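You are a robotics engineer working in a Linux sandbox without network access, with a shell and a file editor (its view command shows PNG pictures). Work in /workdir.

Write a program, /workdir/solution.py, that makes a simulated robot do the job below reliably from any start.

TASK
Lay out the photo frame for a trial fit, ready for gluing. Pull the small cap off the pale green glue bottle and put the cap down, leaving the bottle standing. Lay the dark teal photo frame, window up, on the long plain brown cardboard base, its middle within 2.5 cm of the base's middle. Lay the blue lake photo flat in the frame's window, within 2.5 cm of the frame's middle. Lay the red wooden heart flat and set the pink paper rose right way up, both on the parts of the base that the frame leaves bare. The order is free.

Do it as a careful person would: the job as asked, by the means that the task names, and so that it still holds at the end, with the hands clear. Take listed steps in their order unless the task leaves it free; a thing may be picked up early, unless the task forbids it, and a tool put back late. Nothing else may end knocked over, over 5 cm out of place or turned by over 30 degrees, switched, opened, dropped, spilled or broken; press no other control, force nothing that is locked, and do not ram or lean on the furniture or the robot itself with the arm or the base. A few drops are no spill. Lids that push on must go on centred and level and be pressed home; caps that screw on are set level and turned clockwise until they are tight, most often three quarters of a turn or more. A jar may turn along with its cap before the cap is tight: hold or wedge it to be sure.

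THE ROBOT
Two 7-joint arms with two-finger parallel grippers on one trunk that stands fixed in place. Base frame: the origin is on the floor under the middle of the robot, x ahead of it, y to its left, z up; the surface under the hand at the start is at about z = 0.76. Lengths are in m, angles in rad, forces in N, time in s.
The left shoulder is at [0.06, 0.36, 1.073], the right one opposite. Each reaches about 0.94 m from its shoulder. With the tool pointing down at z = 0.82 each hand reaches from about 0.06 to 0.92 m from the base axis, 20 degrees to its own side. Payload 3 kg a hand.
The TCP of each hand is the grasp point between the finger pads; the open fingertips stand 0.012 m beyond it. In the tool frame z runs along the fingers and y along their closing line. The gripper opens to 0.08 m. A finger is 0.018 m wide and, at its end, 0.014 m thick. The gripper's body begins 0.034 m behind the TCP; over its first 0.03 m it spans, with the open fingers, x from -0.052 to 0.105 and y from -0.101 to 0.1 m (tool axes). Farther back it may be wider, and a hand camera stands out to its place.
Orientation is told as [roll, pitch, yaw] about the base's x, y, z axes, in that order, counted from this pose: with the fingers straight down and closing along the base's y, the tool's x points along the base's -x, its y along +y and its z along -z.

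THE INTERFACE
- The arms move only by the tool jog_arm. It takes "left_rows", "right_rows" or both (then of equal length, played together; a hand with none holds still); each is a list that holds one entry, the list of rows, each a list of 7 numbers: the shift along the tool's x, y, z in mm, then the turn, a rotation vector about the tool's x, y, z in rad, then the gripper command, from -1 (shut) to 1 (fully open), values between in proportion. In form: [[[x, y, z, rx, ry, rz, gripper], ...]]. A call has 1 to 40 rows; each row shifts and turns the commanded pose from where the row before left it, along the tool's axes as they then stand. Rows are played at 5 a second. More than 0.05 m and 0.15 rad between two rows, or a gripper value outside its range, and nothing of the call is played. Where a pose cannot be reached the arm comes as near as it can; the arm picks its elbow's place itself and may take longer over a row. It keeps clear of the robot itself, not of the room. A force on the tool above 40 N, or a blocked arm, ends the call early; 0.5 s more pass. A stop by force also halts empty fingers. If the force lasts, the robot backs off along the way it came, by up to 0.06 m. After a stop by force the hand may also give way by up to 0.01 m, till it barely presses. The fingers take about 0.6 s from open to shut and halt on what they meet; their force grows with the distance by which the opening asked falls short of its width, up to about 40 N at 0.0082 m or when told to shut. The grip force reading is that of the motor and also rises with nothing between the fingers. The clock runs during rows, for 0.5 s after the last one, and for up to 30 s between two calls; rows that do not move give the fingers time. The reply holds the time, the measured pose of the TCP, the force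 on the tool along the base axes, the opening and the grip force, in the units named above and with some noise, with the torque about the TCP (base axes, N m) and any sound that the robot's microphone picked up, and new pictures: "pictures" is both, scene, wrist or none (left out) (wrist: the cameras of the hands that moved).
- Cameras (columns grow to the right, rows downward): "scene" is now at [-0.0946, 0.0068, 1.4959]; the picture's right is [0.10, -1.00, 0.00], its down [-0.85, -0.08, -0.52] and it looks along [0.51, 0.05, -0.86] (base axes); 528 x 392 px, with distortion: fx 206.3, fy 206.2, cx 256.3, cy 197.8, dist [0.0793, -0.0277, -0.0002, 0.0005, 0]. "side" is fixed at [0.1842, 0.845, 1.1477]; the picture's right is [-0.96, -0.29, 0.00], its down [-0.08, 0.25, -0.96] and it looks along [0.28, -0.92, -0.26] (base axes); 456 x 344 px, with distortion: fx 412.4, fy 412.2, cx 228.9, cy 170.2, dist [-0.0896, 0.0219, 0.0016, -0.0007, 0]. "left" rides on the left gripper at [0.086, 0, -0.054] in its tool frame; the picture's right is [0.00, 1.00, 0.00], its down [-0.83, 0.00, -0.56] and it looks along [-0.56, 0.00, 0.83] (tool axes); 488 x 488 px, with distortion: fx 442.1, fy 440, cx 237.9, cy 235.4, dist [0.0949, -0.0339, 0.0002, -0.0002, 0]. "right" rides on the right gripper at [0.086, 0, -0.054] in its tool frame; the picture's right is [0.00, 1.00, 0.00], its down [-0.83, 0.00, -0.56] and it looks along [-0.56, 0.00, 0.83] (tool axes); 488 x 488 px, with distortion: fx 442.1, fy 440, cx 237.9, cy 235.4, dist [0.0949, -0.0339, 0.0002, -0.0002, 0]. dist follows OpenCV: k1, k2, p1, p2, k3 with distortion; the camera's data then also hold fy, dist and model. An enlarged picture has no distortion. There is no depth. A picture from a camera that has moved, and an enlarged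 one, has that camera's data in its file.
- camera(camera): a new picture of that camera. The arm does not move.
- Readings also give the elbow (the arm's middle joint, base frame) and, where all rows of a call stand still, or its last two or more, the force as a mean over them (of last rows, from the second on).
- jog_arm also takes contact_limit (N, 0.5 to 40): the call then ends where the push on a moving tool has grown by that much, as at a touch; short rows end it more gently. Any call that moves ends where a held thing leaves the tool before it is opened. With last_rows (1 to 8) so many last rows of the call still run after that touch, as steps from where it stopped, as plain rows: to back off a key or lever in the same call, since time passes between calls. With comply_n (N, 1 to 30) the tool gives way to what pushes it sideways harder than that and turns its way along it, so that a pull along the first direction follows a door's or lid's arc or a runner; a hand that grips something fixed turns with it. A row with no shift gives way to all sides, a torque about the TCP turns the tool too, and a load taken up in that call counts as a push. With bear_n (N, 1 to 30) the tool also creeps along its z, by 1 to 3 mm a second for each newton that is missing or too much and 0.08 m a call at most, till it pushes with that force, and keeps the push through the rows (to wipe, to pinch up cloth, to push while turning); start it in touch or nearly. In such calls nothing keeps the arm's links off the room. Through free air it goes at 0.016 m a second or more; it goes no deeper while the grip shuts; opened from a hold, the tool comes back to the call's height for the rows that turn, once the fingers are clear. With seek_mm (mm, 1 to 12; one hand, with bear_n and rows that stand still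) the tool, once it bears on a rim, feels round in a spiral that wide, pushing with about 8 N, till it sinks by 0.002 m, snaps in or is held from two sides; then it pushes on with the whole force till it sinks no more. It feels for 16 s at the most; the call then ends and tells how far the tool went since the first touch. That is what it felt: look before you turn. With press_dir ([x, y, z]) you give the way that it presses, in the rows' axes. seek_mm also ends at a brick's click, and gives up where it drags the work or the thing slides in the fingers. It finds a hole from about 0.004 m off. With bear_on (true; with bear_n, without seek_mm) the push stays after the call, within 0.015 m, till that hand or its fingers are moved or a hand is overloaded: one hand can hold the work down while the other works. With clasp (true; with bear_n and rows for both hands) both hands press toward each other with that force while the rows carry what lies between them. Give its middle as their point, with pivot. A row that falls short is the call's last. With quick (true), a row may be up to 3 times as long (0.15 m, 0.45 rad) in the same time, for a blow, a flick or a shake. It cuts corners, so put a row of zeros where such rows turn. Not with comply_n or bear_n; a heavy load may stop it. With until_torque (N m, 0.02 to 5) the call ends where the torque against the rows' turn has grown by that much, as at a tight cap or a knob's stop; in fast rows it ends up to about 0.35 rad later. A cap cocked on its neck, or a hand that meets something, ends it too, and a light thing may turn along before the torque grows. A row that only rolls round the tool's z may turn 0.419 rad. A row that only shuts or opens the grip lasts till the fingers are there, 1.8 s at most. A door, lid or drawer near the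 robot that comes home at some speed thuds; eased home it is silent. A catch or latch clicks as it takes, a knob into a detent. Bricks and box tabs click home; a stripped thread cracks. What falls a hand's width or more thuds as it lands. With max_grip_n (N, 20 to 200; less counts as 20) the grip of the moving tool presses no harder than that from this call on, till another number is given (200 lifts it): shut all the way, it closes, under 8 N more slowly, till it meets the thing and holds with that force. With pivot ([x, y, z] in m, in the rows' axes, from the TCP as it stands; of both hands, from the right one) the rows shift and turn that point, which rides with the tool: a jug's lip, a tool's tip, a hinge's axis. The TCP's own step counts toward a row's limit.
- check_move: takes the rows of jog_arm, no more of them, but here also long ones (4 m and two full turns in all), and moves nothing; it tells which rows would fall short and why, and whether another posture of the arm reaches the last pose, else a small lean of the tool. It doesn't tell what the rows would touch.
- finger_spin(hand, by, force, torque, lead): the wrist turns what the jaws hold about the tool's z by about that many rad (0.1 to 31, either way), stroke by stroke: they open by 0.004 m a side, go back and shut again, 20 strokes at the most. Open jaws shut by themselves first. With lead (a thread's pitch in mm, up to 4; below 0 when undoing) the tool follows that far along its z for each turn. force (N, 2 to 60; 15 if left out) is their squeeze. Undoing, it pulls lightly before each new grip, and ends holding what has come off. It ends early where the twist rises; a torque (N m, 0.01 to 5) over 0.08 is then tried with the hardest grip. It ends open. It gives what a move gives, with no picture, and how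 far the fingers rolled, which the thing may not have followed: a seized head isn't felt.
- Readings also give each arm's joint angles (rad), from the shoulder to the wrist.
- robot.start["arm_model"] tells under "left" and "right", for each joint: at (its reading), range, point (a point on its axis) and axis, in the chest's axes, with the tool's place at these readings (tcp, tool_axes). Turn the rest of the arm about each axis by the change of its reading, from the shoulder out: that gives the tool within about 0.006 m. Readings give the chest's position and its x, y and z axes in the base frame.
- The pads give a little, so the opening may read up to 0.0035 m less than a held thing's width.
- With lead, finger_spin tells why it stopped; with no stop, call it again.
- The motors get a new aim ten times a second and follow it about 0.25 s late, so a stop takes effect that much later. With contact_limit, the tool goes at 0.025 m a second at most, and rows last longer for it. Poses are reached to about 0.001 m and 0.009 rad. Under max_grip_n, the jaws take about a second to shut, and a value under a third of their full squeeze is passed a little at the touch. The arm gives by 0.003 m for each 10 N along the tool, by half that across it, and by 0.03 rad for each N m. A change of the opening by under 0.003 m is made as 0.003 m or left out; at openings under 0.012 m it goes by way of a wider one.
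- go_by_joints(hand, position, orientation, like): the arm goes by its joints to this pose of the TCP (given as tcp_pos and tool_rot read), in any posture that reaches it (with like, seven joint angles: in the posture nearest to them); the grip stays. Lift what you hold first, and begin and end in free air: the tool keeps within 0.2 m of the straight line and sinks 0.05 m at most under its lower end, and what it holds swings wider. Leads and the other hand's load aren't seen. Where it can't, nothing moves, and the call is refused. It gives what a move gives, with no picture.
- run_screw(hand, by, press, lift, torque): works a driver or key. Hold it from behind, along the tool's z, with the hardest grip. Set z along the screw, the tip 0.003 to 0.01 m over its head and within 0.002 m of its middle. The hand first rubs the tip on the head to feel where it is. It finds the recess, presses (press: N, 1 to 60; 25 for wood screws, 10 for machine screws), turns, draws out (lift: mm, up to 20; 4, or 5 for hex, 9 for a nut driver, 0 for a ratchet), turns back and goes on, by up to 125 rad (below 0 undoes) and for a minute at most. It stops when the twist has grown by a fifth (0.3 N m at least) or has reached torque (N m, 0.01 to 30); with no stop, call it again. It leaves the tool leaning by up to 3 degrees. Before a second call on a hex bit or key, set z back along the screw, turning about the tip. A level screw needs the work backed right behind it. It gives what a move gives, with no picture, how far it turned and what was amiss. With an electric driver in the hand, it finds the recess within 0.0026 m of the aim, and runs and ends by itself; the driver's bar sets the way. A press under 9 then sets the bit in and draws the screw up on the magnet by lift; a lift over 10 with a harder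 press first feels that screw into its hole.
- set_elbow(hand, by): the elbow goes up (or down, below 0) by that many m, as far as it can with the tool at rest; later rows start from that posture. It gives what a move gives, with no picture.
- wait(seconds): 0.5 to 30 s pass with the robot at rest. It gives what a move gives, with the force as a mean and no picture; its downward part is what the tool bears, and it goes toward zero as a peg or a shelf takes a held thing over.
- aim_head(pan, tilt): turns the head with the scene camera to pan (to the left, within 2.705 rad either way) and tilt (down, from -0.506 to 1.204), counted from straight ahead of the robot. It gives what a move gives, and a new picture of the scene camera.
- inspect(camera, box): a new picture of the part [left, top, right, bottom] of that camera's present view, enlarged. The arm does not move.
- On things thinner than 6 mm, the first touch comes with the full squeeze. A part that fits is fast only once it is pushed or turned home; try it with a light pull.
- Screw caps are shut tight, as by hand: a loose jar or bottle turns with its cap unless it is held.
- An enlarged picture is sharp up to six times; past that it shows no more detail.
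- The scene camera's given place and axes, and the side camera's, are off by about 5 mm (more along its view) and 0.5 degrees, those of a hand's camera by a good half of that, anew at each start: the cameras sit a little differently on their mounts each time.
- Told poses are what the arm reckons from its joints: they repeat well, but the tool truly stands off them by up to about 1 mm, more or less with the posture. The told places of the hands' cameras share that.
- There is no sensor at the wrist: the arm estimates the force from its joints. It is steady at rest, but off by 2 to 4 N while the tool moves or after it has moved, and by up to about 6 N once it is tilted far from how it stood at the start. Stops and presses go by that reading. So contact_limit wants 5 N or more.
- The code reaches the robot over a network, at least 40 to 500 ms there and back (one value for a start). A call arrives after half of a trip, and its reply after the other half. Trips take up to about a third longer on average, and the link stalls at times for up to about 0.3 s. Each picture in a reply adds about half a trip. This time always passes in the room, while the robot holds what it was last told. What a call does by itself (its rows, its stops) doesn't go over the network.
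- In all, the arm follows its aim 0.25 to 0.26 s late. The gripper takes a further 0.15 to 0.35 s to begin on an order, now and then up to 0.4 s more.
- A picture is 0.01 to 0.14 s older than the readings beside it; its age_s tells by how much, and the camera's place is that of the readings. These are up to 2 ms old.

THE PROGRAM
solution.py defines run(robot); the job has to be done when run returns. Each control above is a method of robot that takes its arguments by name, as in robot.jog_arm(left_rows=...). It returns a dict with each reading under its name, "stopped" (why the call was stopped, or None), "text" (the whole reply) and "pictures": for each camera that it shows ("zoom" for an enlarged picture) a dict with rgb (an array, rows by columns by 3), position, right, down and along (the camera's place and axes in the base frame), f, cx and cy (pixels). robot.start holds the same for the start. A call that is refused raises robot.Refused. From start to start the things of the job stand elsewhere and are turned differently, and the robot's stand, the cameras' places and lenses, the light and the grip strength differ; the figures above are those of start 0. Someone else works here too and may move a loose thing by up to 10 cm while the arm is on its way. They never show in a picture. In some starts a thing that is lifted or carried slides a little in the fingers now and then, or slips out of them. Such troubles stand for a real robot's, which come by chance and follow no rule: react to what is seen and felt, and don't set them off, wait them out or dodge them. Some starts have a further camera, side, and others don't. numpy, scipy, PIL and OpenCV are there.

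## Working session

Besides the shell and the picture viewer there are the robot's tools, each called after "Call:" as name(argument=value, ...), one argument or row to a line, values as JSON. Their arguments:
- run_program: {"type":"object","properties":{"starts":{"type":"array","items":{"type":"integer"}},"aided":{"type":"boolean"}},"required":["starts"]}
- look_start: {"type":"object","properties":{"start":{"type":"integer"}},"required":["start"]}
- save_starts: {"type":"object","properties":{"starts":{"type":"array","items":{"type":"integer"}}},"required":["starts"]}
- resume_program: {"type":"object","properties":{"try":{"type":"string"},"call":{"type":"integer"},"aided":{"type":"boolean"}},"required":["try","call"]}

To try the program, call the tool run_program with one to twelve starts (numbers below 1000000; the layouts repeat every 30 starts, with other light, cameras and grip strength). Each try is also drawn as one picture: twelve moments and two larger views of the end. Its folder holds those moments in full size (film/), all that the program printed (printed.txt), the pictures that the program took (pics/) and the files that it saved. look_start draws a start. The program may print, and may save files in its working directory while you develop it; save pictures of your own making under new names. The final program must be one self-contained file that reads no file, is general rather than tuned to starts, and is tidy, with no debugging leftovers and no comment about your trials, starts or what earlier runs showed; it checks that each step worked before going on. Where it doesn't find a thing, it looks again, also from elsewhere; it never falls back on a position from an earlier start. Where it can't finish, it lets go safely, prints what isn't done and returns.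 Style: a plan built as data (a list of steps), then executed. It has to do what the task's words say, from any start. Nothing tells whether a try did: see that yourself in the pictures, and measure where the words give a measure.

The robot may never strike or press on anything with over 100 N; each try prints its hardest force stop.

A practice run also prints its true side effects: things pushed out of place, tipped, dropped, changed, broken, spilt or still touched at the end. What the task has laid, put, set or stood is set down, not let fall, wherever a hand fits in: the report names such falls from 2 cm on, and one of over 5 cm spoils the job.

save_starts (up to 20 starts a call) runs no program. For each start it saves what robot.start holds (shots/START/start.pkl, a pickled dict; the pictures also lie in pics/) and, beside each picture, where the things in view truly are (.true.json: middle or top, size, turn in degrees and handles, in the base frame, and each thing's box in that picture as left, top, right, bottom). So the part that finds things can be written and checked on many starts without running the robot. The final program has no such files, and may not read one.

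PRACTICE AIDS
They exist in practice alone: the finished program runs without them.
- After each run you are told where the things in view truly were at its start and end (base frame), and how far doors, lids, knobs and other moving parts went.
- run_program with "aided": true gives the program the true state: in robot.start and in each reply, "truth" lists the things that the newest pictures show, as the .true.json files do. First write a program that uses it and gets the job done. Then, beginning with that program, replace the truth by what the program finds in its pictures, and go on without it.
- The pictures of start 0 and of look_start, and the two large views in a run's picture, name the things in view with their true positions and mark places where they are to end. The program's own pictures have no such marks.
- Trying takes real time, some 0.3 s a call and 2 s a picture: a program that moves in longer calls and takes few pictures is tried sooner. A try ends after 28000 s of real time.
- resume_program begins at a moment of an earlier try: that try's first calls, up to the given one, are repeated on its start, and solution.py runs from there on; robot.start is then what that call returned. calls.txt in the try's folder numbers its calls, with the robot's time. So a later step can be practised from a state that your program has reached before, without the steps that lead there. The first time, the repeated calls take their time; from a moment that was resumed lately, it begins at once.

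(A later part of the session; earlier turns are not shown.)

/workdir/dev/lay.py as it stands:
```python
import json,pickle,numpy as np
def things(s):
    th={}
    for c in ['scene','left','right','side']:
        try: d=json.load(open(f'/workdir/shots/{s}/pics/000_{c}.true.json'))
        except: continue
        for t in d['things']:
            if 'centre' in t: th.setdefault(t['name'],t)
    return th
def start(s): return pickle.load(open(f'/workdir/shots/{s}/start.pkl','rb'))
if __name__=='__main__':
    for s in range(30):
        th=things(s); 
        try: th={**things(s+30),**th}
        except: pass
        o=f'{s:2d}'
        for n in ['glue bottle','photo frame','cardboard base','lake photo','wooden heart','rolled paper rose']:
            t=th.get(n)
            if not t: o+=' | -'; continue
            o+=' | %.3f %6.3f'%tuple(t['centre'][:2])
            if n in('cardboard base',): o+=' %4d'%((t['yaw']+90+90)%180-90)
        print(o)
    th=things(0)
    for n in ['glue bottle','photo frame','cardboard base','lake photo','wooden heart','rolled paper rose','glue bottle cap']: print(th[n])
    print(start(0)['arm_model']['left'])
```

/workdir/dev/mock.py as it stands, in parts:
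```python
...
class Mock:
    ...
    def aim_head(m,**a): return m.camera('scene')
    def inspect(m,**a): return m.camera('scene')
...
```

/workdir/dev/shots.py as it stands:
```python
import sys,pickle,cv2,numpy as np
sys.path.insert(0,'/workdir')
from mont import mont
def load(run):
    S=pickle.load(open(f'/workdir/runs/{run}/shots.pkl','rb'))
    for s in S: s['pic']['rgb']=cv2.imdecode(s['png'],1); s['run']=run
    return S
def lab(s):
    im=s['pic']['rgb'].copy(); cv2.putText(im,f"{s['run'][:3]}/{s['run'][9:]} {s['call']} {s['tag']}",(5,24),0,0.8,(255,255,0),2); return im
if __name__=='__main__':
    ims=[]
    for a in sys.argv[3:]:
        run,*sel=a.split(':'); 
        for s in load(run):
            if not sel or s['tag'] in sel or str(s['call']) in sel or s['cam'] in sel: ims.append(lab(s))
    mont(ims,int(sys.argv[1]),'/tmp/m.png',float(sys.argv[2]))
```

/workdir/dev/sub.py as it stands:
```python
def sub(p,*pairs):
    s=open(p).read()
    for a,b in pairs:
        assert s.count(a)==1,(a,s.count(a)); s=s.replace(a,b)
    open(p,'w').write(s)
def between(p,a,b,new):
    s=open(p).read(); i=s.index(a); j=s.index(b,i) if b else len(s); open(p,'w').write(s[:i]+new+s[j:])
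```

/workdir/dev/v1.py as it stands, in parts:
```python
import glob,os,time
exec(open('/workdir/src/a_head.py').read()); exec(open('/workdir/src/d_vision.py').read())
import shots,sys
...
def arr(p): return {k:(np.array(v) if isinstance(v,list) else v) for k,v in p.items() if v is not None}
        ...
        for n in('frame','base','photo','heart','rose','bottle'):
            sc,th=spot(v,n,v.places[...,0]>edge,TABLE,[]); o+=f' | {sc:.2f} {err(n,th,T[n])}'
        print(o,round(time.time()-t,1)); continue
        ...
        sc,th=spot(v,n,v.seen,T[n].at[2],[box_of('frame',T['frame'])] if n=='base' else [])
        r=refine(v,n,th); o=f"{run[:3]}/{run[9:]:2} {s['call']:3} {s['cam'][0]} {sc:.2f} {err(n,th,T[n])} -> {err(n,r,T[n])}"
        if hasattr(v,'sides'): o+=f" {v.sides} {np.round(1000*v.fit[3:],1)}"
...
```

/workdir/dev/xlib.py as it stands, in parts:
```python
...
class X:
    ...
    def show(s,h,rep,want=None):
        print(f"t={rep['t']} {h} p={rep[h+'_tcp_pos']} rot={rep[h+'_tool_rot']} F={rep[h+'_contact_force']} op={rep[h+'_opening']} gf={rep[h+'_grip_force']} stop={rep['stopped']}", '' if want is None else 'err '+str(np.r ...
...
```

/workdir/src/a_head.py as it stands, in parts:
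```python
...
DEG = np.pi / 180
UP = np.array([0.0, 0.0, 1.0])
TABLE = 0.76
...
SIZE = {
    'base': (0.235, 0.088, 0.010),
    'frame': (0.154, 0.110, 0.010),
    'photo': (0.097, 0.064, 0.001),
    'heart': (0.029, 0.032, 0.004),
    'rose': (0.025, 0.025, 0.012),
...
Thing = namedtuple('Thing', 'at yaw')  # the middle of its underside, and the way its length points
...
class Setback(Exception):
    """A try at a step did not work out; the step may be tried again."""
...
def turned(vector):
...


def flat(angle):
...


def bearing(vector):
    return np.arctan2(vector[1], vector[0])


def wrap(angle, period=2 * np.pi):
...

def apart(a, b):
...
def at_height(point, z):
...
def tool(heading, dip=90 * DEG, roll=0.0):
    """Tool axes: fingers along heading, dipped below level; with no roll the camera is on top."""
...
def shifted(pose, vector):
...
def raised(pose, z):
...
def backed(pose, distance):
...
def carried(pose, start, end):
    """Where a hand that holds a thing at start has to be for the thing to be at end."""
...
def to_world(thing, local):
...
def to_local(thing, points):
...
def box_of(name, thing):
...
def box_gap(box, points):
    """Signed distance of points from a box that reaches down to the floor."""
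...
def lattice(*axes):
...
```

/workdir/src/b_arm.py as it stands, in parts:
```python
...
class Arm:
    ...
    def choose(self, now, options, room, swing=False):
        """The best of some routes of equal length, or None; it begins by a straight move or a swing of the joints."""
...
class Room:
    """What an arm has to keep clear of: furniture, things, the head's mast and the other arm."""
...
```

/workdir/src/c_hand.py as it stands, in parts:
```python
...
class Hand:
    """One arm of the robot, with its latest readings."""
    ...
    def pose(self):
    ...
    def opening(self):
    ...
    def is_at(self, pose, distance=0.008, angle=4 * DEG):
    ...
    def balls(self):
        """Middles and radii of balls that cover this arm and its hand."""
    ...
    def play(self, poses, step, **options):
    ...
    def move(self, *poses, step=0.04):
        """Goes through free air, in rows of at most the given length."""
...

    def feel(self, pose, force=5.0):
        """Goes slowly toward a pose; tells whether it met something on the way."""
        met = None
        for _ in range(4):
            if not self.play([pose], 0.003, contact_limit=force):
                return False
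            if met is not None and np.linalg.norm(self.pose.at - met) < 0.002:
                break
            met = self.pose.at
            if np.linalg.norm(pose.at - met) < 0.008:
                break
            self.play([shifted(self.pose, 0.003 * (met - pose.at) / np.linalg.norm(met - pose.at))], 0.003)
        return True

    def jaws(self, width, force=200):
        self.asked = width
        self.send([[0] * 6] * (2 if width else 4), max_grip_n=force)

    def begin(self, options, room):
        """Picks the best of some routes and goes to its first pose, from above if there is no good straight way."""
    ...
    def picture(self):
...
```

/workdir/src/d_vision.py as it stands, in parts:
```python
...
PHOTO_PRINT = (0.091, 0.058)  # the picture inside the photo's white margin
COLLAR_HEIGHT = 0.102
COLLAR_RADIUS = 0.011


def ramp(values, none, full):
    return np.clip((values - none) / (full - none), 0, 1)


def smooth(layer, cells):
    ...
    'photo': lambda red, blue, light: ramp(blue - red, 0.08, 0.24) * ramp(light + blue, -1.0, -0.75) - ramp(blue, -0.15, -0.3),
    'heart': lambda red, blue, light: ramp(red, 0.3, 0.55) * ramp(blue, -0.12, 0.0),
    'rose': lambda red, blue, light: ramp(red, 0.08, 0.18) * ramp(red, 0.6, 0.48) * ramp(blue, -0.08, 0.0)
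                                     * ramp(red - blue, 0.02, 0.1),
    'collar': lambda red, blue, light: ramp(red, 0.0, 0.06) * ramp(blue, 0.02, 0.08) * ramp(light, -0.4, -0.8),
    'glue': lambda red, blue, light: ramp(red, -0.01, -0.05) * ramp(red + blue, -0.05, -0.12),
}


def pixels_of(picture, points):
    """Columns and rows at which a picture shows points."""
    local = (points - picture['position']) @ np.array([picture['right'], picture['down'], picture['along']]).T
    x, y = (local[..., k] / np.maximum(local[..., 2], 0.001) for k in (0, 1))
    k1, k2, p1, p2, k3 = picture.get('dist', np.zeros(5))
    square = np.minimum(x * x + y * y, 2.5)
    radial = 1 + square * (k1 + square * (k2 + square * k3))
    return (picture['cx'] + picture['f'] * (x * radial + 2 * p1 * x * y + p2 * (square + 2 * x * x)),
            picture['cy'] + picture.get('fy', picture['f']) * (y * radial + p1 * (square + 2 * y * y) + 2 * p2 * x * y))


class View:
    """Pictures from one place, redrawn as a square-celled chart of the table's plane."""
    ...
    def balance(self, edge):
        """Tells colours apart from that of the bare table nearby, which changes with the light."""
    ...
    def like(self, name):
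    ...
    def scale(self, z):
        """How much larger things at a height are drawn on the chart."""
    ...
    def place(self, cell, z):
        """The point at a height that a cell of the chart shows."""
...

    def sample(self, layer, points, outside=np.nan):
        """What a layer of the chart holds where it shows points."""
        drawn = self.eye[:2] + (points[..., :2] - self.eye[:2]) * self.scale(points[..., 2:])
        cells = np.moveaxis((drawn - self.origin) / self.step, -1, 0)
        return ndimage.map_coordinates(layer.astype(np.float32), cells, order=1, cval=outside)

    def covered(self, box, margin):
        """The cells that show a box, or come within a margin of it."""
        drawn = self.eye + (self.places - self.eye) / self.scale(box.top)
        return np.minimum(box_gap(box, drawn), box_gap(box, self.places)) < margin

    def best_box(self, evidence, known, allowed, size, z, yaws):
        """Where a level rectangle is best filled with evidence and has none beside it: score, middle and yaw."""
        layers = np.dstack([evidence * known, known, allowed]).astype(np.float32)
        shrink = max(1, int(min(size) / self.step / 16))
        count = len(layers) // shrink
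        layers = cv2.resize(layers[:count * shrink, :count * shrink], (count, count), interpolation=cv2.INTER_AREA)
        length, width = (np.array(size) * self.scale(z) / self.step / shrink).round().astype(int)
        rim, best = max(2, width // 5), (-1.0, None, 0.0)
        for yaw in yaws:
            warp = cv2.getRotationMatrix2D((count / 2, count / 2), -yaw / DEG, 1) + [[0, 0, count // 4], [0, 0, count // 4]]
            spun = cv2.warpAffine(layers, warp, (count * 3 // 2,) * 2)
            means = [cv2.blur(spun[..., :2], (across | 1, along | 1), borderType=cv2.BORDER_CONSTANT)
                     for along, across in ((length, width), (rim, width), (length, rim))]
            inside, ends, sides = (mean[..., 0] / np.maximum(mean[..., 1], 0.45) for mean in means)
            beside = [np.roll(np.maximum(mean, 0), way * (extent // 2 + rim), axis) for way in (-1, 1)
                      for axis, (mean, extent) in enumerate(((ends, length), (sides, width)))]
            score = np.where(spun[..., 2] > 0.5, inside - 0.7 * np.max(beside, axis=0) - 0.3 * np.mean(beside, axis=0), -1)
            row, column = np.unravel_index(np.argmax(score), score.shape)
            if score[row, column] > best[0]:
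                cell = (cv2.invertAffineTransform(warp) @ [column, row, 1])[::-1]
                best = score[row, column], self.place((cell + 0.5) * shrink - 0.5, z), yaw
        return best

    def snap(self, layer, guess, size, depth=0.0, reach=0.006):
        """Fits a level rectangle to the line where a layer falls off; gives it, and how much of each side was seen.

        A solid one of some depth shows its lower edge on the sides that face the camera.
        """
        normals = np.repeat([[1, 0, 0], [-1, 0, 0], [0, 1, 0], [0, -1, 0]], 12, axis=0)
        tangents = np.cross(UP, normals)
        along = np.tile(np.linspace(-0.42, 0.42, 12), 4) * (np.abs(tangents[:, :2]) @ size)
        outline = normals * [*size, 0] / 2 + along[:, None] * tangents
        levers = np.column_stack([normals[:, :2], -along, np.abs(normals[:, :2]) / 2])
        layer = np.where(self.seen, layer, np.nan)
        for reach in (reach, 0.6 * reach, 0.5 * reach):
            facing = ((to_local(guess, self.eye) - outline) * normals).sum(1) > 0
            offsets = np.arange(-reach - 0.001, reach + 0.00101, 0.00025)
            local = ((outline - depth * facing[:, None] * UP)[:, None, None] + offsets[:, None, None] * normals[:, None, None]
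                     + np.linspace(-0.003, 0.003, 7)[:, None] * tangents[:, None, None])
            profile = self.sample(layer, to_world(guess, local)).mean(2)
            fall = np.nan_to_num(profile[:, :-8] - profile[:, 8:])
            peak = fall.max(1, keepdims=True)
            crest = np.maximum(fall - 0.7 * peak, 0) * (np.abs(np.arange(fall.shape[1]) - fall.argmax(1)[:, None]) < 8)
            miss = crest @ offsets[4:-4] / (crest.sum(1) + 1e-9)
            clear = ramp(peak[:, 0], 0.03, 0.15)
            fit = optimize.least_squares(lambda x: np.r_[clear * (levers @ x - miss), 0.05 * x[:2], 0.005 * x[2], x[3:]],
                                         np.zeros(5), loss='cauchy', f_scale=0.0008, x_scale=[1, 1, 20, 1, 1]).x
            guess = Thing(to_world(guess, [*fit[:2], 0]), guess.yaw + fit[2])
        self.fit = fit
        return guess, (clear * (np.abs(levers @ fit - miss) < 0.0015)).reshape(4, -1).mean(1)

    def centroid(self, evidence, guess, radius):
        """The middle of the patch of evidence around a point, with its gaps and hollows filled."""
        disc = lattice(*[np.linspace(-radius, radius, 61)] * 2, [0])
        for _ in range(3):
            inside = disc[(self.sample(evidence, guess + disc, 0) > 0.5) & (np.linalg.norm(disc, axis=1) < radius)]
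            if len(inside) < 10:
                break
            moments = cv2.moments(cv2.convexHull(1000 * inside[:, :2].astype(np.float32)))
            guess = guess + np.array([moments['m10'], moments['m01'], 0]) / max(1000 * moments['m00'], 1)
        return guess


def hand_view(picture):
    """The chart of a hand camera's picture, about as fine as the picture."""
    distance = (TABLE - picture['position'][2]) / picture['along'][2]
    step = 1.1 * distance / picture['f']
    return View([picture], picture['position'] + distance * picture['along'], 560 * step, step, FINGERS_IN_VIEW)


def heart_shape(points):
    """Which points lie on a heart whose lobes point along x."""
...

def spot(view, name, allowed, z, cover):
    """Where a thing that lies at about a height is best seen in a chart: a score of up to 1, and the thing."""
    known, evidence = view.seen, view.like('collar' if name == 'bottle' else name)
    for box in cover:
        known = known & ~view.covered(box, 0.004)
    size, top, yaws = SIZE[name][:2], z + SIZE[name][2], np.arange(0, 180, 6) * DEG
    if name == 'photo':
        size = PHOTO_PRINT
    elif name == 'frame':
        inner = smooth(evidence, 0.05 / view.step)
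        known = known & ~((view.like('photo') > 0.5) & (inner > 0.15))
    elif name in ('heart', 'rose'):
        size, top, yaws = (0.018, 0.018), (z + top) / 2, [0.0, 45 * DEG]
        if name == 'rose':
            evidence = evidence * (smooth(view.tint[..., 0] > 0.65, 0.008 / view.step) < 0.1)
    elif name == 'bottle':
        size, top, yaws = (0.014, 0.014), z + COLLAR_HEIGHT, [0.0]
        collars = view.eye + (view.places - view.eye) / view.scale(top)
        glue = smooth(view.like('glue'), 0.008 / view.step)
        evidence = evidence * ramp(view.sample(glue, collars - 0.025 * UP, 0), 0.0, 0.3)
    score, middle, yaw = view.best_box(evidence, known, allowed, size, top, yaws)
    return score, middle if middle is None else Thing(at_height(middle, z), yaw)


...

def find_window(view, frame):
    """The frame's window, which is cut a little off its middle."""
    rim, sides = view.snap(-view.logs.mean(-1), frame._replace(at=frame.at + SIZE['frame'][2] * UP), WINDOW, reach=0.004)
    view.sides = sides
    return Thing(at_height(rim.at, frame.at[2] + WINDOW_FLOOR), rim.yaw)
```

View /tmp/m.png

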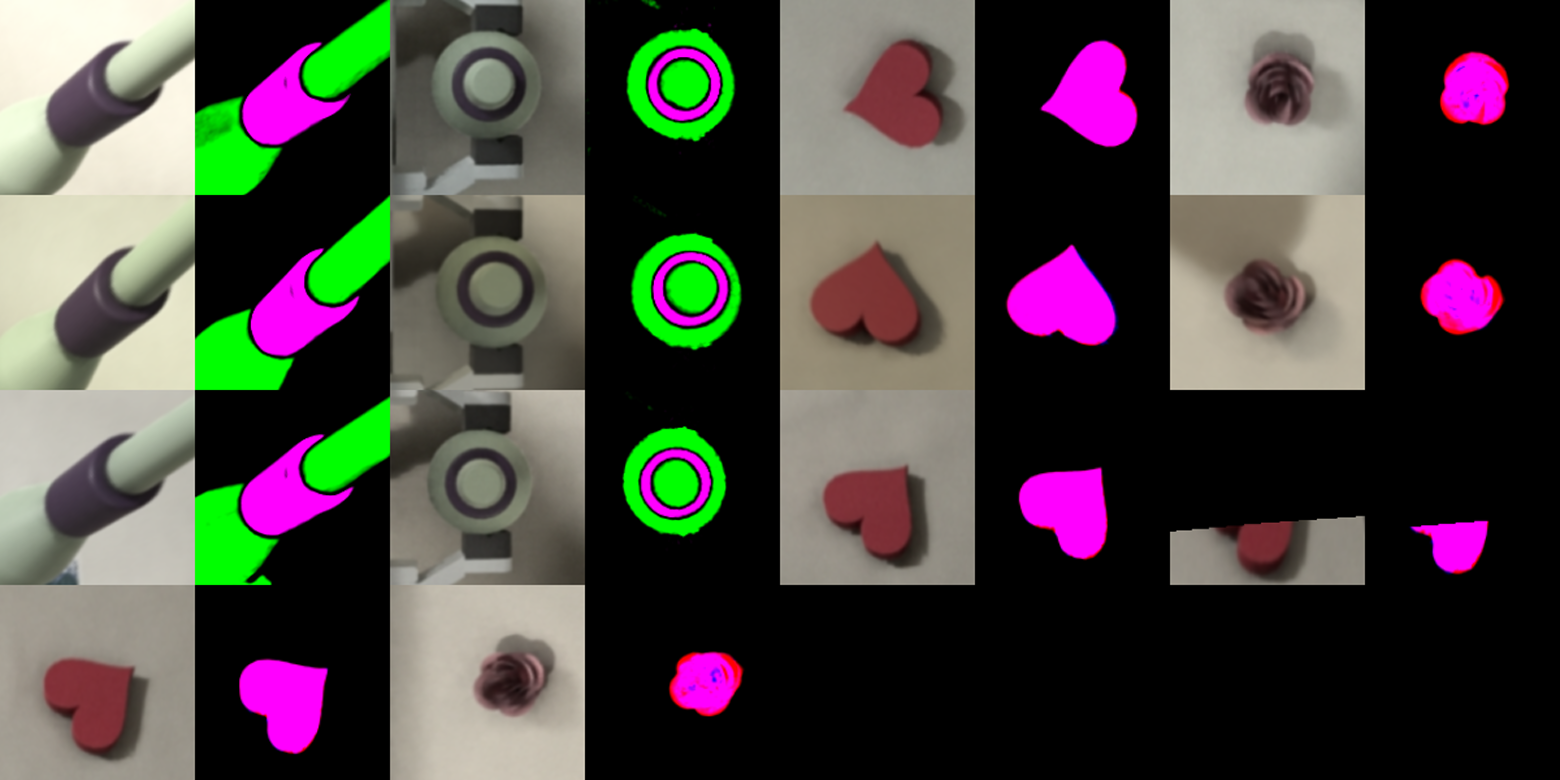

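```bash
cd /workdir; python3 - <<'E'
import sys; sys.path.insert(0,'dev')
from sub import *
p='src/d_vision.py'
between(p,"    'heart': lambda","}\n\n\ndef pixels_of","""    'heart': lambda red, blue, light: ramp(red, 0.3, 0.55) * ramp(blue, -0.12, 0.0),
    'rose': lambda red, blue, light: ramp(red, 0.08, 0.18) * ramp(blue, -0.1, -0.02) * ramp(red - blue, 0.02, 0.1),
    'bottle': lambda red, blue, light: ramp(red, 0.0, 0.06) * ramp(blue, 0.02, 0.08) * ramp(red - blue, 0.16, 0.08)
                                       * ramp(light, -0.4, -0.8),
    'glue': lambda red, blue, light: ramp(red, -0.01, -0.05) * ramp(red + blue, -0.05, -0.12),
""")
sub(p,("COLLAR_HEIGHT = 0.102\nCOLLAR_RADIUS = 0.011\n","""COLLAR_HEIGHT = 0.102  # the bottle is known by its purple collar
PATCH = {'heart': (0.027, 0.031), 'rose': (0.023, 0.026), 'bottle': (0.022, 0.029)}  # sides of the coloured patch
LEAST_SCORE = {'base': 0.45, 'frame': 0.5, 'photo': 0.25, 'heart': 0.55, 'rose': 0.5, 'bottle': 0.35}
"""),
("""        drawn = self.eye + (self.places - self.eye) / self.scale(box.top)
        return np.minimum(box_gap(box, drawn), box_gap(box, self.places)) < margin
""","""        levels = np.linspace(box.top, TABLE, int((box.top - TABLE) / 0.015) + 2)
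        return np.any([box_gap(box, self.at_level(z)) < margin for z in levels], axis=0)
"""),
("""    def sample(self, layer""","""    def at_level(self, z):
        \"\"\"The points at a height that all the cells show.\"\"\"
        return self.eye + (self.places - self.eye) / self.scale(z)

    def sample(self, layer"""),
("score = np.where(spun[..., 2] > 0.5, inside - 0.7 * np.max(beside, axis=0) - 0.3 * np.mean(beside, axis=0), -1)",
 "score = inside - 0.7 * np.max(beside, axis=0) - 0.3 * np.mean(beside, axis=0)\n            score = np.where(spun[..., 2] > 0.5, score * (0.7 + 0.3 * means[0][..., 1]), -1)"))
between(p,"    def centroid(","\n\ndef hand_view",'''    def patches(self, evidence, z):
        """Middle at a height, and short and long side, of each patch of evidence with its hollows filled."""
        solid = (smooth(evidence, 0.0015 / self.step) > 0.5).astype(np.uint8)
        for contour in cv2.findContours(solid, cv2.RETR_EXTERNAL, cv2.CHAIN_APPROX_SIMPLE)[0]:
            hull = cv2.convexHull(contour)
            moments = cv2.moments(hull)
            if moments['m00'] > 6:
                sides = (np.sort(cv2.minAreaRect(hull)[1]) + 1) * self.step / self.scale(z)
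                yield self.place(np.array([moments['m01'], moments['m10']]) / moments['m00'], z), sides

    def table_edge(self, start, end, ys):
        """The first x, coming toward the robot, at which the colour changes all along the table's front; or None."""
        xs = np.arange(start, end, -self.step / 2)
        points = lattice(xs, ys, [TABLE]).reshape(len(xs), len(ys), 3)
        colours = np.dstack([self.sample(np.where(self.seen, self.logs[..., k], np.nan), points) for k in range(3)])
        change = np.percentile(np.nan_to_num(np.abs(colours[8:] - colours[:-8]).max(-1)), 35, axis=1)
        self.change = change
        if change.max() < 0.06:
            return None
        first = np.argmax(change >= 0.06)
        crest = np.maximum(change[first:first + 14] - 0.7 * change[first:first + 14].max(), 0)
        return xs[first + 4] - self.step / 2 * (crest @ np.arange(len(crest))) / crest.sum()

    def free_space(self, edge, boxes):
        """A layer that tells how far each place is from anything on the table but these boxes."""
        odd = self.seen & (self.places[..., 0] > edge + 0.02) & (np.abs(self.tint[..., :2]).max(-1) > 0.18)
        for box in boxes:
            odd &= ~self.covered(box, 0.015)
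        return ndimage.distance_transform_edt(~ndimage.binary_opening(odd)) * self.step
''')
between(p,"def spot(view","def find_window",'''def spot(view, name, allowed, z, cover=()):
    """Where a thing that lies at about a height is best seen among the allowed cells: a score, and the thing."""
    evidence = view.like(name)
    if name in PATCH:
        found = [(0.0, None)]
        for middle, sides in view.patches(evidence * allowed, z + (COLLAR_HEIGHT if name == 'bottle' else SIZE[name][2] / 2)):
            score = np.prod(np.minimum(sides / PATCH[name], PATCH[name] / sides))
            around = middle + lattice(*[np.linspace(-0.008, 0.008, 7)] * 2, [0])
            if name == 'rose':
                score *= np.percentile(view.sample(view.tint[..., 0], around, 0), 70) < 0.55
            elif name == 'bottle':
                score *= ramp(view.sample(view.like('glue'), around - 0.025 * UP, 0).mean(), 0.05, 0.25)
            found.append((score, Thing(at_height(middle, z), 0.0)))
        return max(found, key=lambda item: item[0])
    known = view.seen
    for box in cover:
        known = known & ~view.covered(box, 0.002)
    size = PHOTO_PRINT if name == 'photo' else SIZE[name][:2]
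    score, middle, yaw = view.best_box(evidence, known, allowed, size, z + SIZE[name][2], np.arange(0, 180, 6) * DEG)
    return score, middle if middle is None else Thing(at_height(middle, z), yaw)


def refine(view, name, thing):
    """Measures a spotted thing closely; gives None where its outline does not show well enough."""
    z, height = thing.at[2], SIZE[name][2]
    if name == 'heart':
        evidence, points = view.like(name), lattice(*[np.linspace(-0.02, 0.02, 41)] * 2, [height / 2])
        hearts = [Thing(thing.at - 0.0017 * flat(yaw), yaw) for yaw in np.arange(0, 360, 3) * DEG]
        return min(hearts, key=lambda heart: np.abs(view.sample(evidence, to_world(heart, points), 0) - heart_shape(points)).sum())
    if name in PATCH:
        return thing
    top = thing._replace(at=thing.at + height * UP)
    if name == 'photo':
        top, sides = view.snap(-view.logs[..., 0], top, PHOTO_PRINT)
    else:
        top, sides = view.snap(view.like(name), top, SIZE[name][:2], height, reach=0.008)
    view.sides = sides
    return Thing(at_height(top.at, z), top.yaw)


''')
E
cd dev; sed -i "s/v.places\[...,0\]>edge,TABLE/(v.places[...,0]>edge)\&(v.places[...,1]<0.45),TABLE/; s/r=refine(v,n,th); o=/r=th and refine(v,n,th)\n        if not r: print(run,s['call'],'none'); continue\n        o=/" v1.py
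python3 v1.py scene;  for n in heart rose bottle; do python3 v1.py $n; done; cat > v3.py <<'E'
from v1 import *
import lay
for run in runs:
    S=shots.load(run); z=[arr(s['pic']) for s in S if s['cam']=='zoom'][:2]
    edge=round([s for s in S if s['cam']=='zoom'][0]['truth']['photo'][0][0]/0.05)*.05-0.38
    v=View(z,[0.7,0],1.25,0.002); e=v.table_edge(0.6,0.1,np.linspace(-.3,.3,61)); print(run,edge,e and round(e-edge,4),np.round(v.change[::4][int((0.6-edge)/.004)-9:][:18],2))
    for s in S:
        if s['tag']=='edge':
            v=hand_view(arr(s['pic'])); e=v.table_edge(edge+.04,edge-.04,0.02+np.linspace(-.09,.09,61)); print('    wrist',e and round(e-edge,4),np.round(v.change[::6][13:27],2), v.change[:100].max().round(3))
o=[]
for s in range(40):
    edge=round(lay.things(s)['lake photo']['centre'][0]/.05)*.05-.38 if 'lake photo' in lay.things(s) else np.nan
    v=View([lay.start(s)['pictures']['scene']],[0.7,0],1.25,0.004); e=v.table_edge(0.6,0.1,np.linspace(-.25,.25,61)); o.append(e and round(1000*(e-edge),0))
print(np.array(o,float))
E
python3 v3.py
```

```text
011_start0 | 0.96   1.6   1.4   0.0 | 0.93   1.0  -2.0  -7.0 | 0.74   9.9  -0.3  -0.8 | 0.90   9.3  -2.6 -14.0 | 0.76   0.4  -1.6   0.0 | 0.42   2.5  -0.4   0.0 2.7
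012_start1 | 0.94  -3.9  -9.4   0.0 | 0.94  -1.7 -13.7  -3.0 | 0.75   2.8  -9.1  -0.8 | 0.96   6.5 -16.4  77.0 | 0.72   1.1 -11.1   0.0 | 0.52  -6.4  -8.8  -0.0 2.8
012_start17 | 0.92 -14.0  -4.5   0.0 | 0.93 -18.8  -4.1  -3.0 | 0.72  -8.9  -6.6  -0.8 | 0.80 -15.5  -5.6 -170.0 | 0.66 -11.8  -6.0   0.0 | 0.47 -19.9  -7.7   0.0 2.8
012_start19 | 0.95   8.6  10.7   0.0 | 0.92  11.7  10.8  -6.0 | 0.72  17.5  10.0  -1.1 | 0.87  10.9  10.1 -140.0 | 0.66   9.7   7.7   0.0 | 0.55  10.1   9.2  -0.0 2.9
012_start22 | 0.96  -0.7   7.2   0.0 | 0.94   8.6  12.5  -2.0 | 0.77  13.6  11.0  -0.8 | 0.93  14.3  12.0 -124.0 | 0.73  10.2   6.0  -0.0 | 0.66   5.0  12.8  -0.0 2.5
012_start23 | 0.92  -1.4  13.5   0.0 | 0.91  -2.0  15.3  -6.0 | 0.72   3.8  15.3  -1.1 | 0.87   2.4  18.6 -90.0 | 0.66   2.0  14.7   0.0 | 0.46  -4.5  13.3   0.0 2.4
012_start4 | 0.95 -11.5   4.6   0.0 | 0.92  -9.7  -1.2  -8.0 | 0.77  -5.0   2.0  -0.8 | 0.86  -9.1   2.2 -86.0 | 0.78 -12.6   0.7   0.0 | 0.57 -11.0   1.1  -0.0 2.5
011/0   38 r 0.94   6.1  -0.3 -14.0 ->   4.4  -0.7   1.0 0.1
011/0   51 r 0.90   6.8   0.6 -17.0 ->   5.2   0.1   1.0 0.1
012/1   34 r 0.91   0.4  -7.4  77.0 ->  -0.0  -5.7   2.0 0.1
012/17  36 r 0.92  -3.0   2.9 -170.0 ->  -1.4   2.7   1.0 0.1
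012/19  35 r 0.90  -6.9   1.3 -140.0 ->  -5.5   0.3   1.0 0.1
012/19  43 r 0.44 -17.5   2.4 -126.0 -> -19.2   2.2 -120.0 0.1
012/19  45 r 0.89  -5.9   2.4 -126.0 ->  -4.9   1.0   0.0 0.1
012/22  36 r 0.88  -2.7   2.6 -124.0 ->  -1.8   1.2  -1.0 0.1
012/23  37 r 0.91   2.0   2.6 -90.0 ->   2.1   0.9   6.0 0.1
012/23  42 r 0.92   2.0   2.3 -90.0 ->   2.2   0.7   6.0 0.1
012/4   35 r 0.97  -1.5   1.6 -86.0 ->  -1.7  -0.1  -5.0 0.1
011/0   57 r 0.81   0.7  -1.7   0.0 ->   0.7  -1.7   0.0 0.1
011/0   64 r 0.77   1.6  -2.1   0.0 ->   1.6  -2.1   0.0 0.1
012/1   47 r 0.78   2.3  -3.7   0.0 ->   2.3  -3.7   0.0 0.1
012/17  49 r 0.84  -1.5   0.4   0.0 ->  -1.5   0.4   0.0 0.1
012/19  58 r 0.71  -0.0  -7.1   0.0 ->  -0.0  -7.1   0.0 0.1
012/22  49 r 0.75   0.4  -0.5  -0.0 ->   0.4  -0.5  -0.0 0.1
012/23  56 r 0.76   2.6   0.4   0.0 ->   2.6   0.4   0.0 0.1
012/4   48 r 0.75  -1.9  -2.4   0.0 ->  -1.9  -2.4   0.0 0.1
011/0   13 l 0.84  -1.3  -1.5   0.0 ->  -1.3  -1.5   0.0 0.1
011/0   22 r 0.78   2.5  -0.8   0.0 ->   2.5  -0.8   0.0 0.1
012/1   12 l 0.83   0.0  -0.5  -0.0 ->   0.0  -0.5  -0.0 0.1
012/1   20 r 0.76   4.0  -0.6  -0.0 ->   4.0  -0.6  -0.0 0.1
012/17  12 l 0.81  -4.1  -3.1   0.0 ->  -4.1  -3.1   0.0 0.1
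012/17  22 r 0.78   1.0  -2.4  -0.0 ->   1.0  -2.4  -0.0 0.1
012/19  12 l 0.81  -0.3  -1.0  -0.0 ->  -0.3  -1.0  -0.0 0.1
012/19  21 r 0.71   1.3   2.1  -0.0 ->   1.3   2.1  -0.0 0.1
012/22  13 l 0.88  -3.5   5.1  -0.0 ->  -3.5   5.1  -0.0 0.1
012/22  21 r 0.71  -0.3  -0.5   0.0 ->  -0.3  -0.5   0.0 0.1
012/23  14 l 0.71   5.5  -2.3   0.0 ->   5.5  -2.3   0.0 0.1
012/23  23 r 0.75  -1.9   0.7  -0.0 ->  -1.9   0.7  -0.0 0.1
012/4   14 l 0.80   0.7   1.7  -0.0 ->   0.7   1.7  -0.0 0.1
012/4   21 r 0.76   0.8   0.2  -0.0 ->   0.8   0.2  -0.0 0.1
011_start0 0.22000000000000008 None [0.   0.01 0.01 0.01 0.01 0.   0.   0.   0.   0.   0.   0.   0.   0.   0.   0.   0.   0.  ]
    wrist 0.0001 [0.01 0.01 0.01 0.01 0.01 0.01 0.01 0.01 0.01 0.13 0.24 1.28 0.14 0.11] 0.01
012_start1 0.22000000000000008 None [0.01 0.01 0.   0.   0.01 0.   0.   0.   0.   0.   0.   0.   0.   0.   0.   0.   0.   0.  ]
    wrist 0.0031 [0.01 0.01 0.01 0.01 0.01 0.01 0.01 0.01 0.34 0.26 0.93 0.72 0.08 0.05] 0.007
012_start17 0.37 -0.0105 [0.01 0.01 0.01 0.01 0.01 0.01 0.01 0.01 0.01 0.03 0.08 0.18 0.08 0.04 0.06 0.07 0.28 0.1 ]
    wrist -0.0001 [0.01 0.01 0.   0.01 0.01 0.01 0.01 0.01 0.01 0.02 0.08 0.19 0.05 0.01] 0.007
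012_start19 0.37 0.0148 [0.01 0.01 0.01 0.01 0.08 0.26 0.15 0.08 0.03 0.05 0.05 0.25 0.09 0.03 0.02 0.03 0.03 0.03]
    wrist 0.0063 [0.01 0.01 0.01 0.01 0.01 0.01 0.09 0.24 0.05 0.01 0.01 0.01 0.01 0.01] 0.013
012_start22 0.42000000000000004 0.0044 [0.02 0.02 0.02 0.02 0.02 0.03 0.03 0.14 0.2  0.11 0.03 0.04 0.08 0.21 0.3  0.12 0.06 0.03]
    wrist 0.0021 [0.02 0.01 0.01 0.02 0.02 0.02 0.02 0.03 0.02 0.19 0.14 0.03 0.01 0.01] 0.021
012_start23 0.22000000000000008 None [0.01 0.01 0.01 0.01 0.01 0.   0.   0.   0.   0.   0.   0.   0.   0.   0.   0.   0.   0.  ]
    wrist 0.0046 [0.   0.   0.   0.01 0.01 0.01 0.01 0.12 0.39 0.17 1.55 1.01 0.06 0.04] 0.006
012_start4 0.37 -0.0087 [0.01 0.01 0.01 0.01 0.01 0.01 0.01 0.01 0.01 0.03 0.15 0.17 0.08 0.04 0.05 0.05 0.26 0.08]
    wrist 0.0045 [0.01 0.01 0.01 0.01 0.02 0.02 0.02 0.1  0.19 0.05 0.02 0.02 0.02 0.01] 0.02
[-12. -16.  -4.  -6.  -8.  39.  -6.   8. -14.   1. -17. -14. 155. -18. -18.  -5.  15. -21.   7. 132. -17. -10.   7. -14. -15.  -8. -10.  -6.  -9. 218. -24. -14.   5.
  83.  -3.  31.  10.  15. -24.   1.]
```

```bash
cd /workdir; cp -r src /tmp/src_aided; python3 - <<'E'
import sys; sys.path.insert(0,'dev')
from sub import *
p='src/d_vision.py'
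sub(p,("0.005 * x[2], x[3:]]","0.005 * x[2], 0.3 * x[3:]]"),
("""        self.fit = fit
        return guess, (clear * (np.abs(levers @ fit - miss) < 0.0015)).reshape(4, -1).mean(1)""",
"""        sides = (clear * (np.abs(levers @ fit - miss) < 0.0015)).reshape(4, -1).mean(1)
        return Outline(guess, sides, 1 + fit[3:].sum() / sum(size))"""),
('"""Fits a level rectangle to the line where a layer falls off; gives it, and how much of each side was seen.','"""Fits a level rectangle to the line where a layer falls off.'),
("        self.change = change\n",""),
("\n\ndef ramp(","\nOutline = namedtuple('Outline', 'thing sides scale')  # how much of each side shows, and seen size over true size\n\n\ndef ramp("))
between(p,"    top = thing._replace(at=thing.at + height * UP)",None,'''    top = thing._replace(at=thing.at + height * UP)
    if name == 'photo':
        outline = view.snap(-view.logs[..., 0], top, PHOTO_PRINT)
        if outline.sides[:2].max() < 0.6 or outline.sides[2:].min() < 0.25:
            return None
    else:
        outline = view.snap(view.like(name), top, SIZE[name][:2], height, reach=0.008)
    return Thing(at_height(outline.thing.at, z), outline.thing.yaw)


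def window_outline(view, frame):
    """The rim of the frame's window, which need not be cut in its very middle."""
    return view.snap(-view.logs.mean(-1), frame._replace(at=frame.at + SIZE['frame'][2] * UP), WINDOW, reach=0.004)


def survey_pictures(robot):
    """Enlarged pictures of the head camera that cover the table."""
    whole = robot.aim_head(pan=0.0, tilt=0.82)['pictures']['scene']
    height, width = whole['rgb'].shape[:2]
    pictures = []
    for xs, ys in product(((0.13, 0.6), (0.58, 1.25)), ((-0.6, 0.02), (-0.02, 0.58))):
        corners = np.column_stack(pixels_of(whole, lattice(xs, ys, [TABLE]))).clip(0, [width - 1, height - 1])
        box = [int(value) for value in (*corners.min(0), *corners.max(0))]
        pictures.append(robot.inspect(camera='scene', box=box)['pictures']['zoom'])
    return pictures
''')
p='src/c_hand.py'
between(p,"    def feel(","    def jaws(",'''    def feel(self, pose, step=0.0012):
        """Goes slowly toward a pose; tells whether it met something. A touch well short of it has to be felt twice."""
        met = None
        for _ in range(4):
            if not self.play([pose], step, contact_limit=6):
                return False
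            if met is not None and np.linalg.norm(self.pose.at - met) < 0.0015:
                break
            met = self.pose.at
            short = np.linalg.norm(pose.at - met)
            if short < 0.004:
                break
            self.play([shifted(self.pose, 0.003 * (met - pose.at) / short)], 0.003)
        return True

''')
E
cat > src/e_job.py <<'E'
# ---------------------------------------------------------------- knowing where the things are

VIEW_DISTANCE = {'base': 0.36, 'frame': 0.26, 'photo': 0.22, 'heart': 0.18, 'rose': 0.18, 'bottle': 0.27}
SEEN_WITH = {'base': ('frame', 'heart', 'rose'), 'frame': ('photo',)}
THINGS = ('frame', 'base', 'photo', 'heart', 'rose', 'bottle')  # the frame comes first, as it may hide the base
ROUND = np.arange(-180, 180, 30) * DEG


def view_of(name, thing, axes):
    """The pose with these tool axes from which the hand camera has a thing in its middle."""
    middle = thing.at + UP * SIZE[name][2] / 2
    return Pose(middle - axes @ (CAMERA_PLACE + VIEW_DISTANCE[name] * CAMERA_AXIS), axes)


def leanings(heading, place, shoulder):
    """Upright tool axes and, for a place far from or close to the shoulder, leaning ones; with their costs."""
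    outward, reach = np.sign(np.cos(heading - bearing(place - shoulder))), apart(place, shoulder)
    leans = [0, 12, 24] if reach > 0.73 else [0, -12] if reach < 0.33 else [0]
    return [(tool(heading, (90 - outward * lean) * DEG), abs(lean) / 40) for lean in leans]


def views_of(name, thing, hand, headings=ROUND):
    return [Option([view_of(name, thing, axes)], cost) for heading in headings
            for axes, cost in leanings(heading, thing.at, hand.arm.shoulder)]


class Bench:
    """What is known of the table and the things on it, and the ways of finding out."""

    def __init__(self, robot):
        self.robot = robot
        self.left, self.right = Hand(robot, 'left'), Hand(robot, 'right')
        self.things = {}
        self.edge = Room.PLATFORM.at[0] + Room.PLATFORM.length / 2
        self.chart = self.free_space = None
        self.head_error = np.zeros(3)
        self.cameras_trued = self.bottle_held = False
        self.window = None  # its outline, in the frame's own axes
        self.photo_play = -np.inf  # how far the photo keeps inside the window's rim
        self.poor_views = []

    def room(self, hand, target=None):
        other = self.right if hand is self.left else self.left
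        boxes = {name: box_of(name, thing) for name, thing in self.things.items()}
        targets = [boxes.pop(target)] if target in boxes else []
        return Room(self.edge, list(boxes.values()), targets, *other.balls())

    def space(self, points, *without):
        """How far places on the table are from clutter and from the known things."""
        ground = np.asarray(points) * [1, 1, 0]
        gaps = [box_gap(box_of(name, thing), ground) for name, thing in self.things.items() if name not in without]
        return np.min([self.chart.sample(self.free_space, ground + TABLE * UP - self.head_error, 0), *gaps], axis=0)

    def lying(self, name, place, yaw):
        """A thing at a place, at the height of what it would lie on there."""
        ground, height = at_height(place, 0), TABLE
        base, frame = self.things.get('base'), self.things.get('frame')
        if name not in ('base', 'bottle') and base and box_gap(box_of('base', base), ground) < 0:
            height += SIZE['base'][2]
        if name not in ('base', 'bottle', 'frame') and frame and box_gap(box_of('frame', frame), ground) < 0:
            inside = np.all(np.abs(to_local(frame, ground)[:2]) < np.array(WINDOW) / 2)
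            height = frame.at[2] + (WINDOW_FLOOR if inside else SIZE['frame'][2])
        return Thing(at_height(place, height), yaw)

    def parking(self):
        """The hands that are not yet clear of the table, each with its place of rest."""
        places = [(hand, Pose(np.array([0.42, side * 0.45, 1.15]), TOOL_AT_REST))
                  for hand, side in ((self.right, -1), (self.left, 1))]
        return [(hand, place) for hand, place in places if not hand.is_at(place)]

    def park(self):
        for hand, place in self.parking():
            if not (hand is self.left and self.bottle_held):
                hand.begin([Option([place])], self.room(hand))

    def spotted(self, view, name, allowed):
        """A thing as a chart shows it among the allowed cells, or None."""
        z = self.things[name].at[2] if name in self.things else TABLE
        cover = [box_of('frame', self.things['frame'])] if name == 'base' and 'frame' in self.things else []
        places = view.at_level(z + SIZE[name][2])
        on_table = (places[..., 0] > self.edge - 0.02) & (places[..., 0] < 1.05) & (places[..., 1] < 0.48)
        score, thing = spot(view, name, view.seen & on_table & allowed(places), z, cover)
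        if score < LEAST_SCORE[name]:
            return None
        level = self.lying(name, thing.at, thing.yaw).at[2]
        return thing._replace(at=view.eye + (thing.at - view.eye) * view.scale(z) / view.scale(level))

    def survey(self, ruled_out=()):
        """Looks for all missing things with the head camera, but not at places that are ruled out."""
        self.park()
        pictures = [{**picture, 'position': picture['position'] + self.head_error} for picture in survey_pictures(self.robot)]
        view = View(pictures, [0.7, 0.0], 1.25, 0.002)
        if self.chart is None:
            self.edge = view.table_edge(0.6, 0.14, np.linspace(-0.3, 0.3, 61)) or self.edge
        view.balance(self.edge)
        for name in THINGS:
            thing = self.things.get(name) or self.spotted(view, name, lambda places: np.all(
                [np.linalg.norm((places - place)[..., :2], axis=-1) > 0.04 for place in ruled_out], axis=0))
            if thing:
                self.things[name] = thing
        if self.chart is None:
            self.chart = view
            self.free_space = view.free_space(self.edge, [box_of(*item) for item in self.things.items()])

    def find(self, name, ruled_out=()):
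        """Looks for a missing thing with the head camera, then with a hand camera from over several parts of the table."""
        if name not in self.things:
            self.survey(ruled_out)
        hand, side = (self.left, 1) if name == 'bottle' else (self.right, -1)
        for out, across in ((0.4, 0.03), (0.4, 0.3), (0.15, 0.3), (0.15, 0.03), (0.3, -0.15), (0.3, 0.15)):
            if name in self.things:
                return
            station = Thing(np.array([self.edge + out, side * across, TABLE]), 0.0)
            hand.begin(self.shunning(views_of('base', station, hand)), self.room(hand))
            self.measure(hand, name)
        if name not in self.things:
            self.poor_views.append(hand.pose.axes)
            raise Setback(f'the {name} was not found')

    def see(self, view, name):
        """Measures a thing near where it was, or anywhere in the chart if it is missing; tells whether it shows."""
        old = self.things.get(name)
        thing = self.spotted(view, name, lambda places: old is None or np.linalg.norm(places - old.at, axis=-1) < 0.2)
        thing = thing and refine(view, name, thing)
        if thing and old and name not in PATCH:
            thing = thing._replace(yaw=old.yaw + wrap(thing.yaw - old.yaw, np.pi))
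        if thing:
            self.things[name] = thing
        return bool(thing)

    def measure(self, hand, name):
        """Measures a thing, and what lies on it, in a new picture of a hand camera; tells whether all of them show."""
        view = hand_view(hand.picture()).balance(self.edge)
        reach = SIZE[name][0] / 2 + 0.01
        along = [other for other in SEEN_WITH.get(name, ()) if {name, other} <= set(self.things)
                 and apart(self.things[other].at, self.things[name].at) < reach]
        self.unseen = [other for other in THINGS if other in (name, *along) and not self.see(view, other)]
        if name == 'frame' and not self.unseen:
            frame = self.things['frame']
            if not along:
                outline = window_outline(view, frame)
                self.window = outline._replace(thing=Thing(to_local(frame, outline.thing.at), 0.0))
            self.photo_play = self.play_in_window() if along else -np.inf
        return not self.unseen

    def window_floor(self):
        frame = self.things['frame']
        return Thing(to_world(frame, at_height(self.window.thing.at if self.window else [0, 0], WINDOW_FLOOR)), frame.yaw)

    def play_in_window(self):
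        corners = to_world(self.things['photo'], lattice([-0.5, 0.5], [-0.5, 0.5], [0]) * SIZE['photo'])
        return np.min(np.array(WINDOW) / 2 - np.abs(to_local(self.window_floor(), corners)[:, :2]))

    def shunning(self, options):
        """Makes routes dearer that begin with a view from which something did not show or did not work."""
        def dislike(axes):
            return sum(0.7 for poor in self.poor_views if (poor @ CAMERA_AXIS) @ (axes @ CAMERA_AXIS) > np.cos(28 * DEG))

        return [option._replace(cost=option.cost + dislike(option.poses[0].axes)) for option in options]

    def sight(self, hand, name, options_for):
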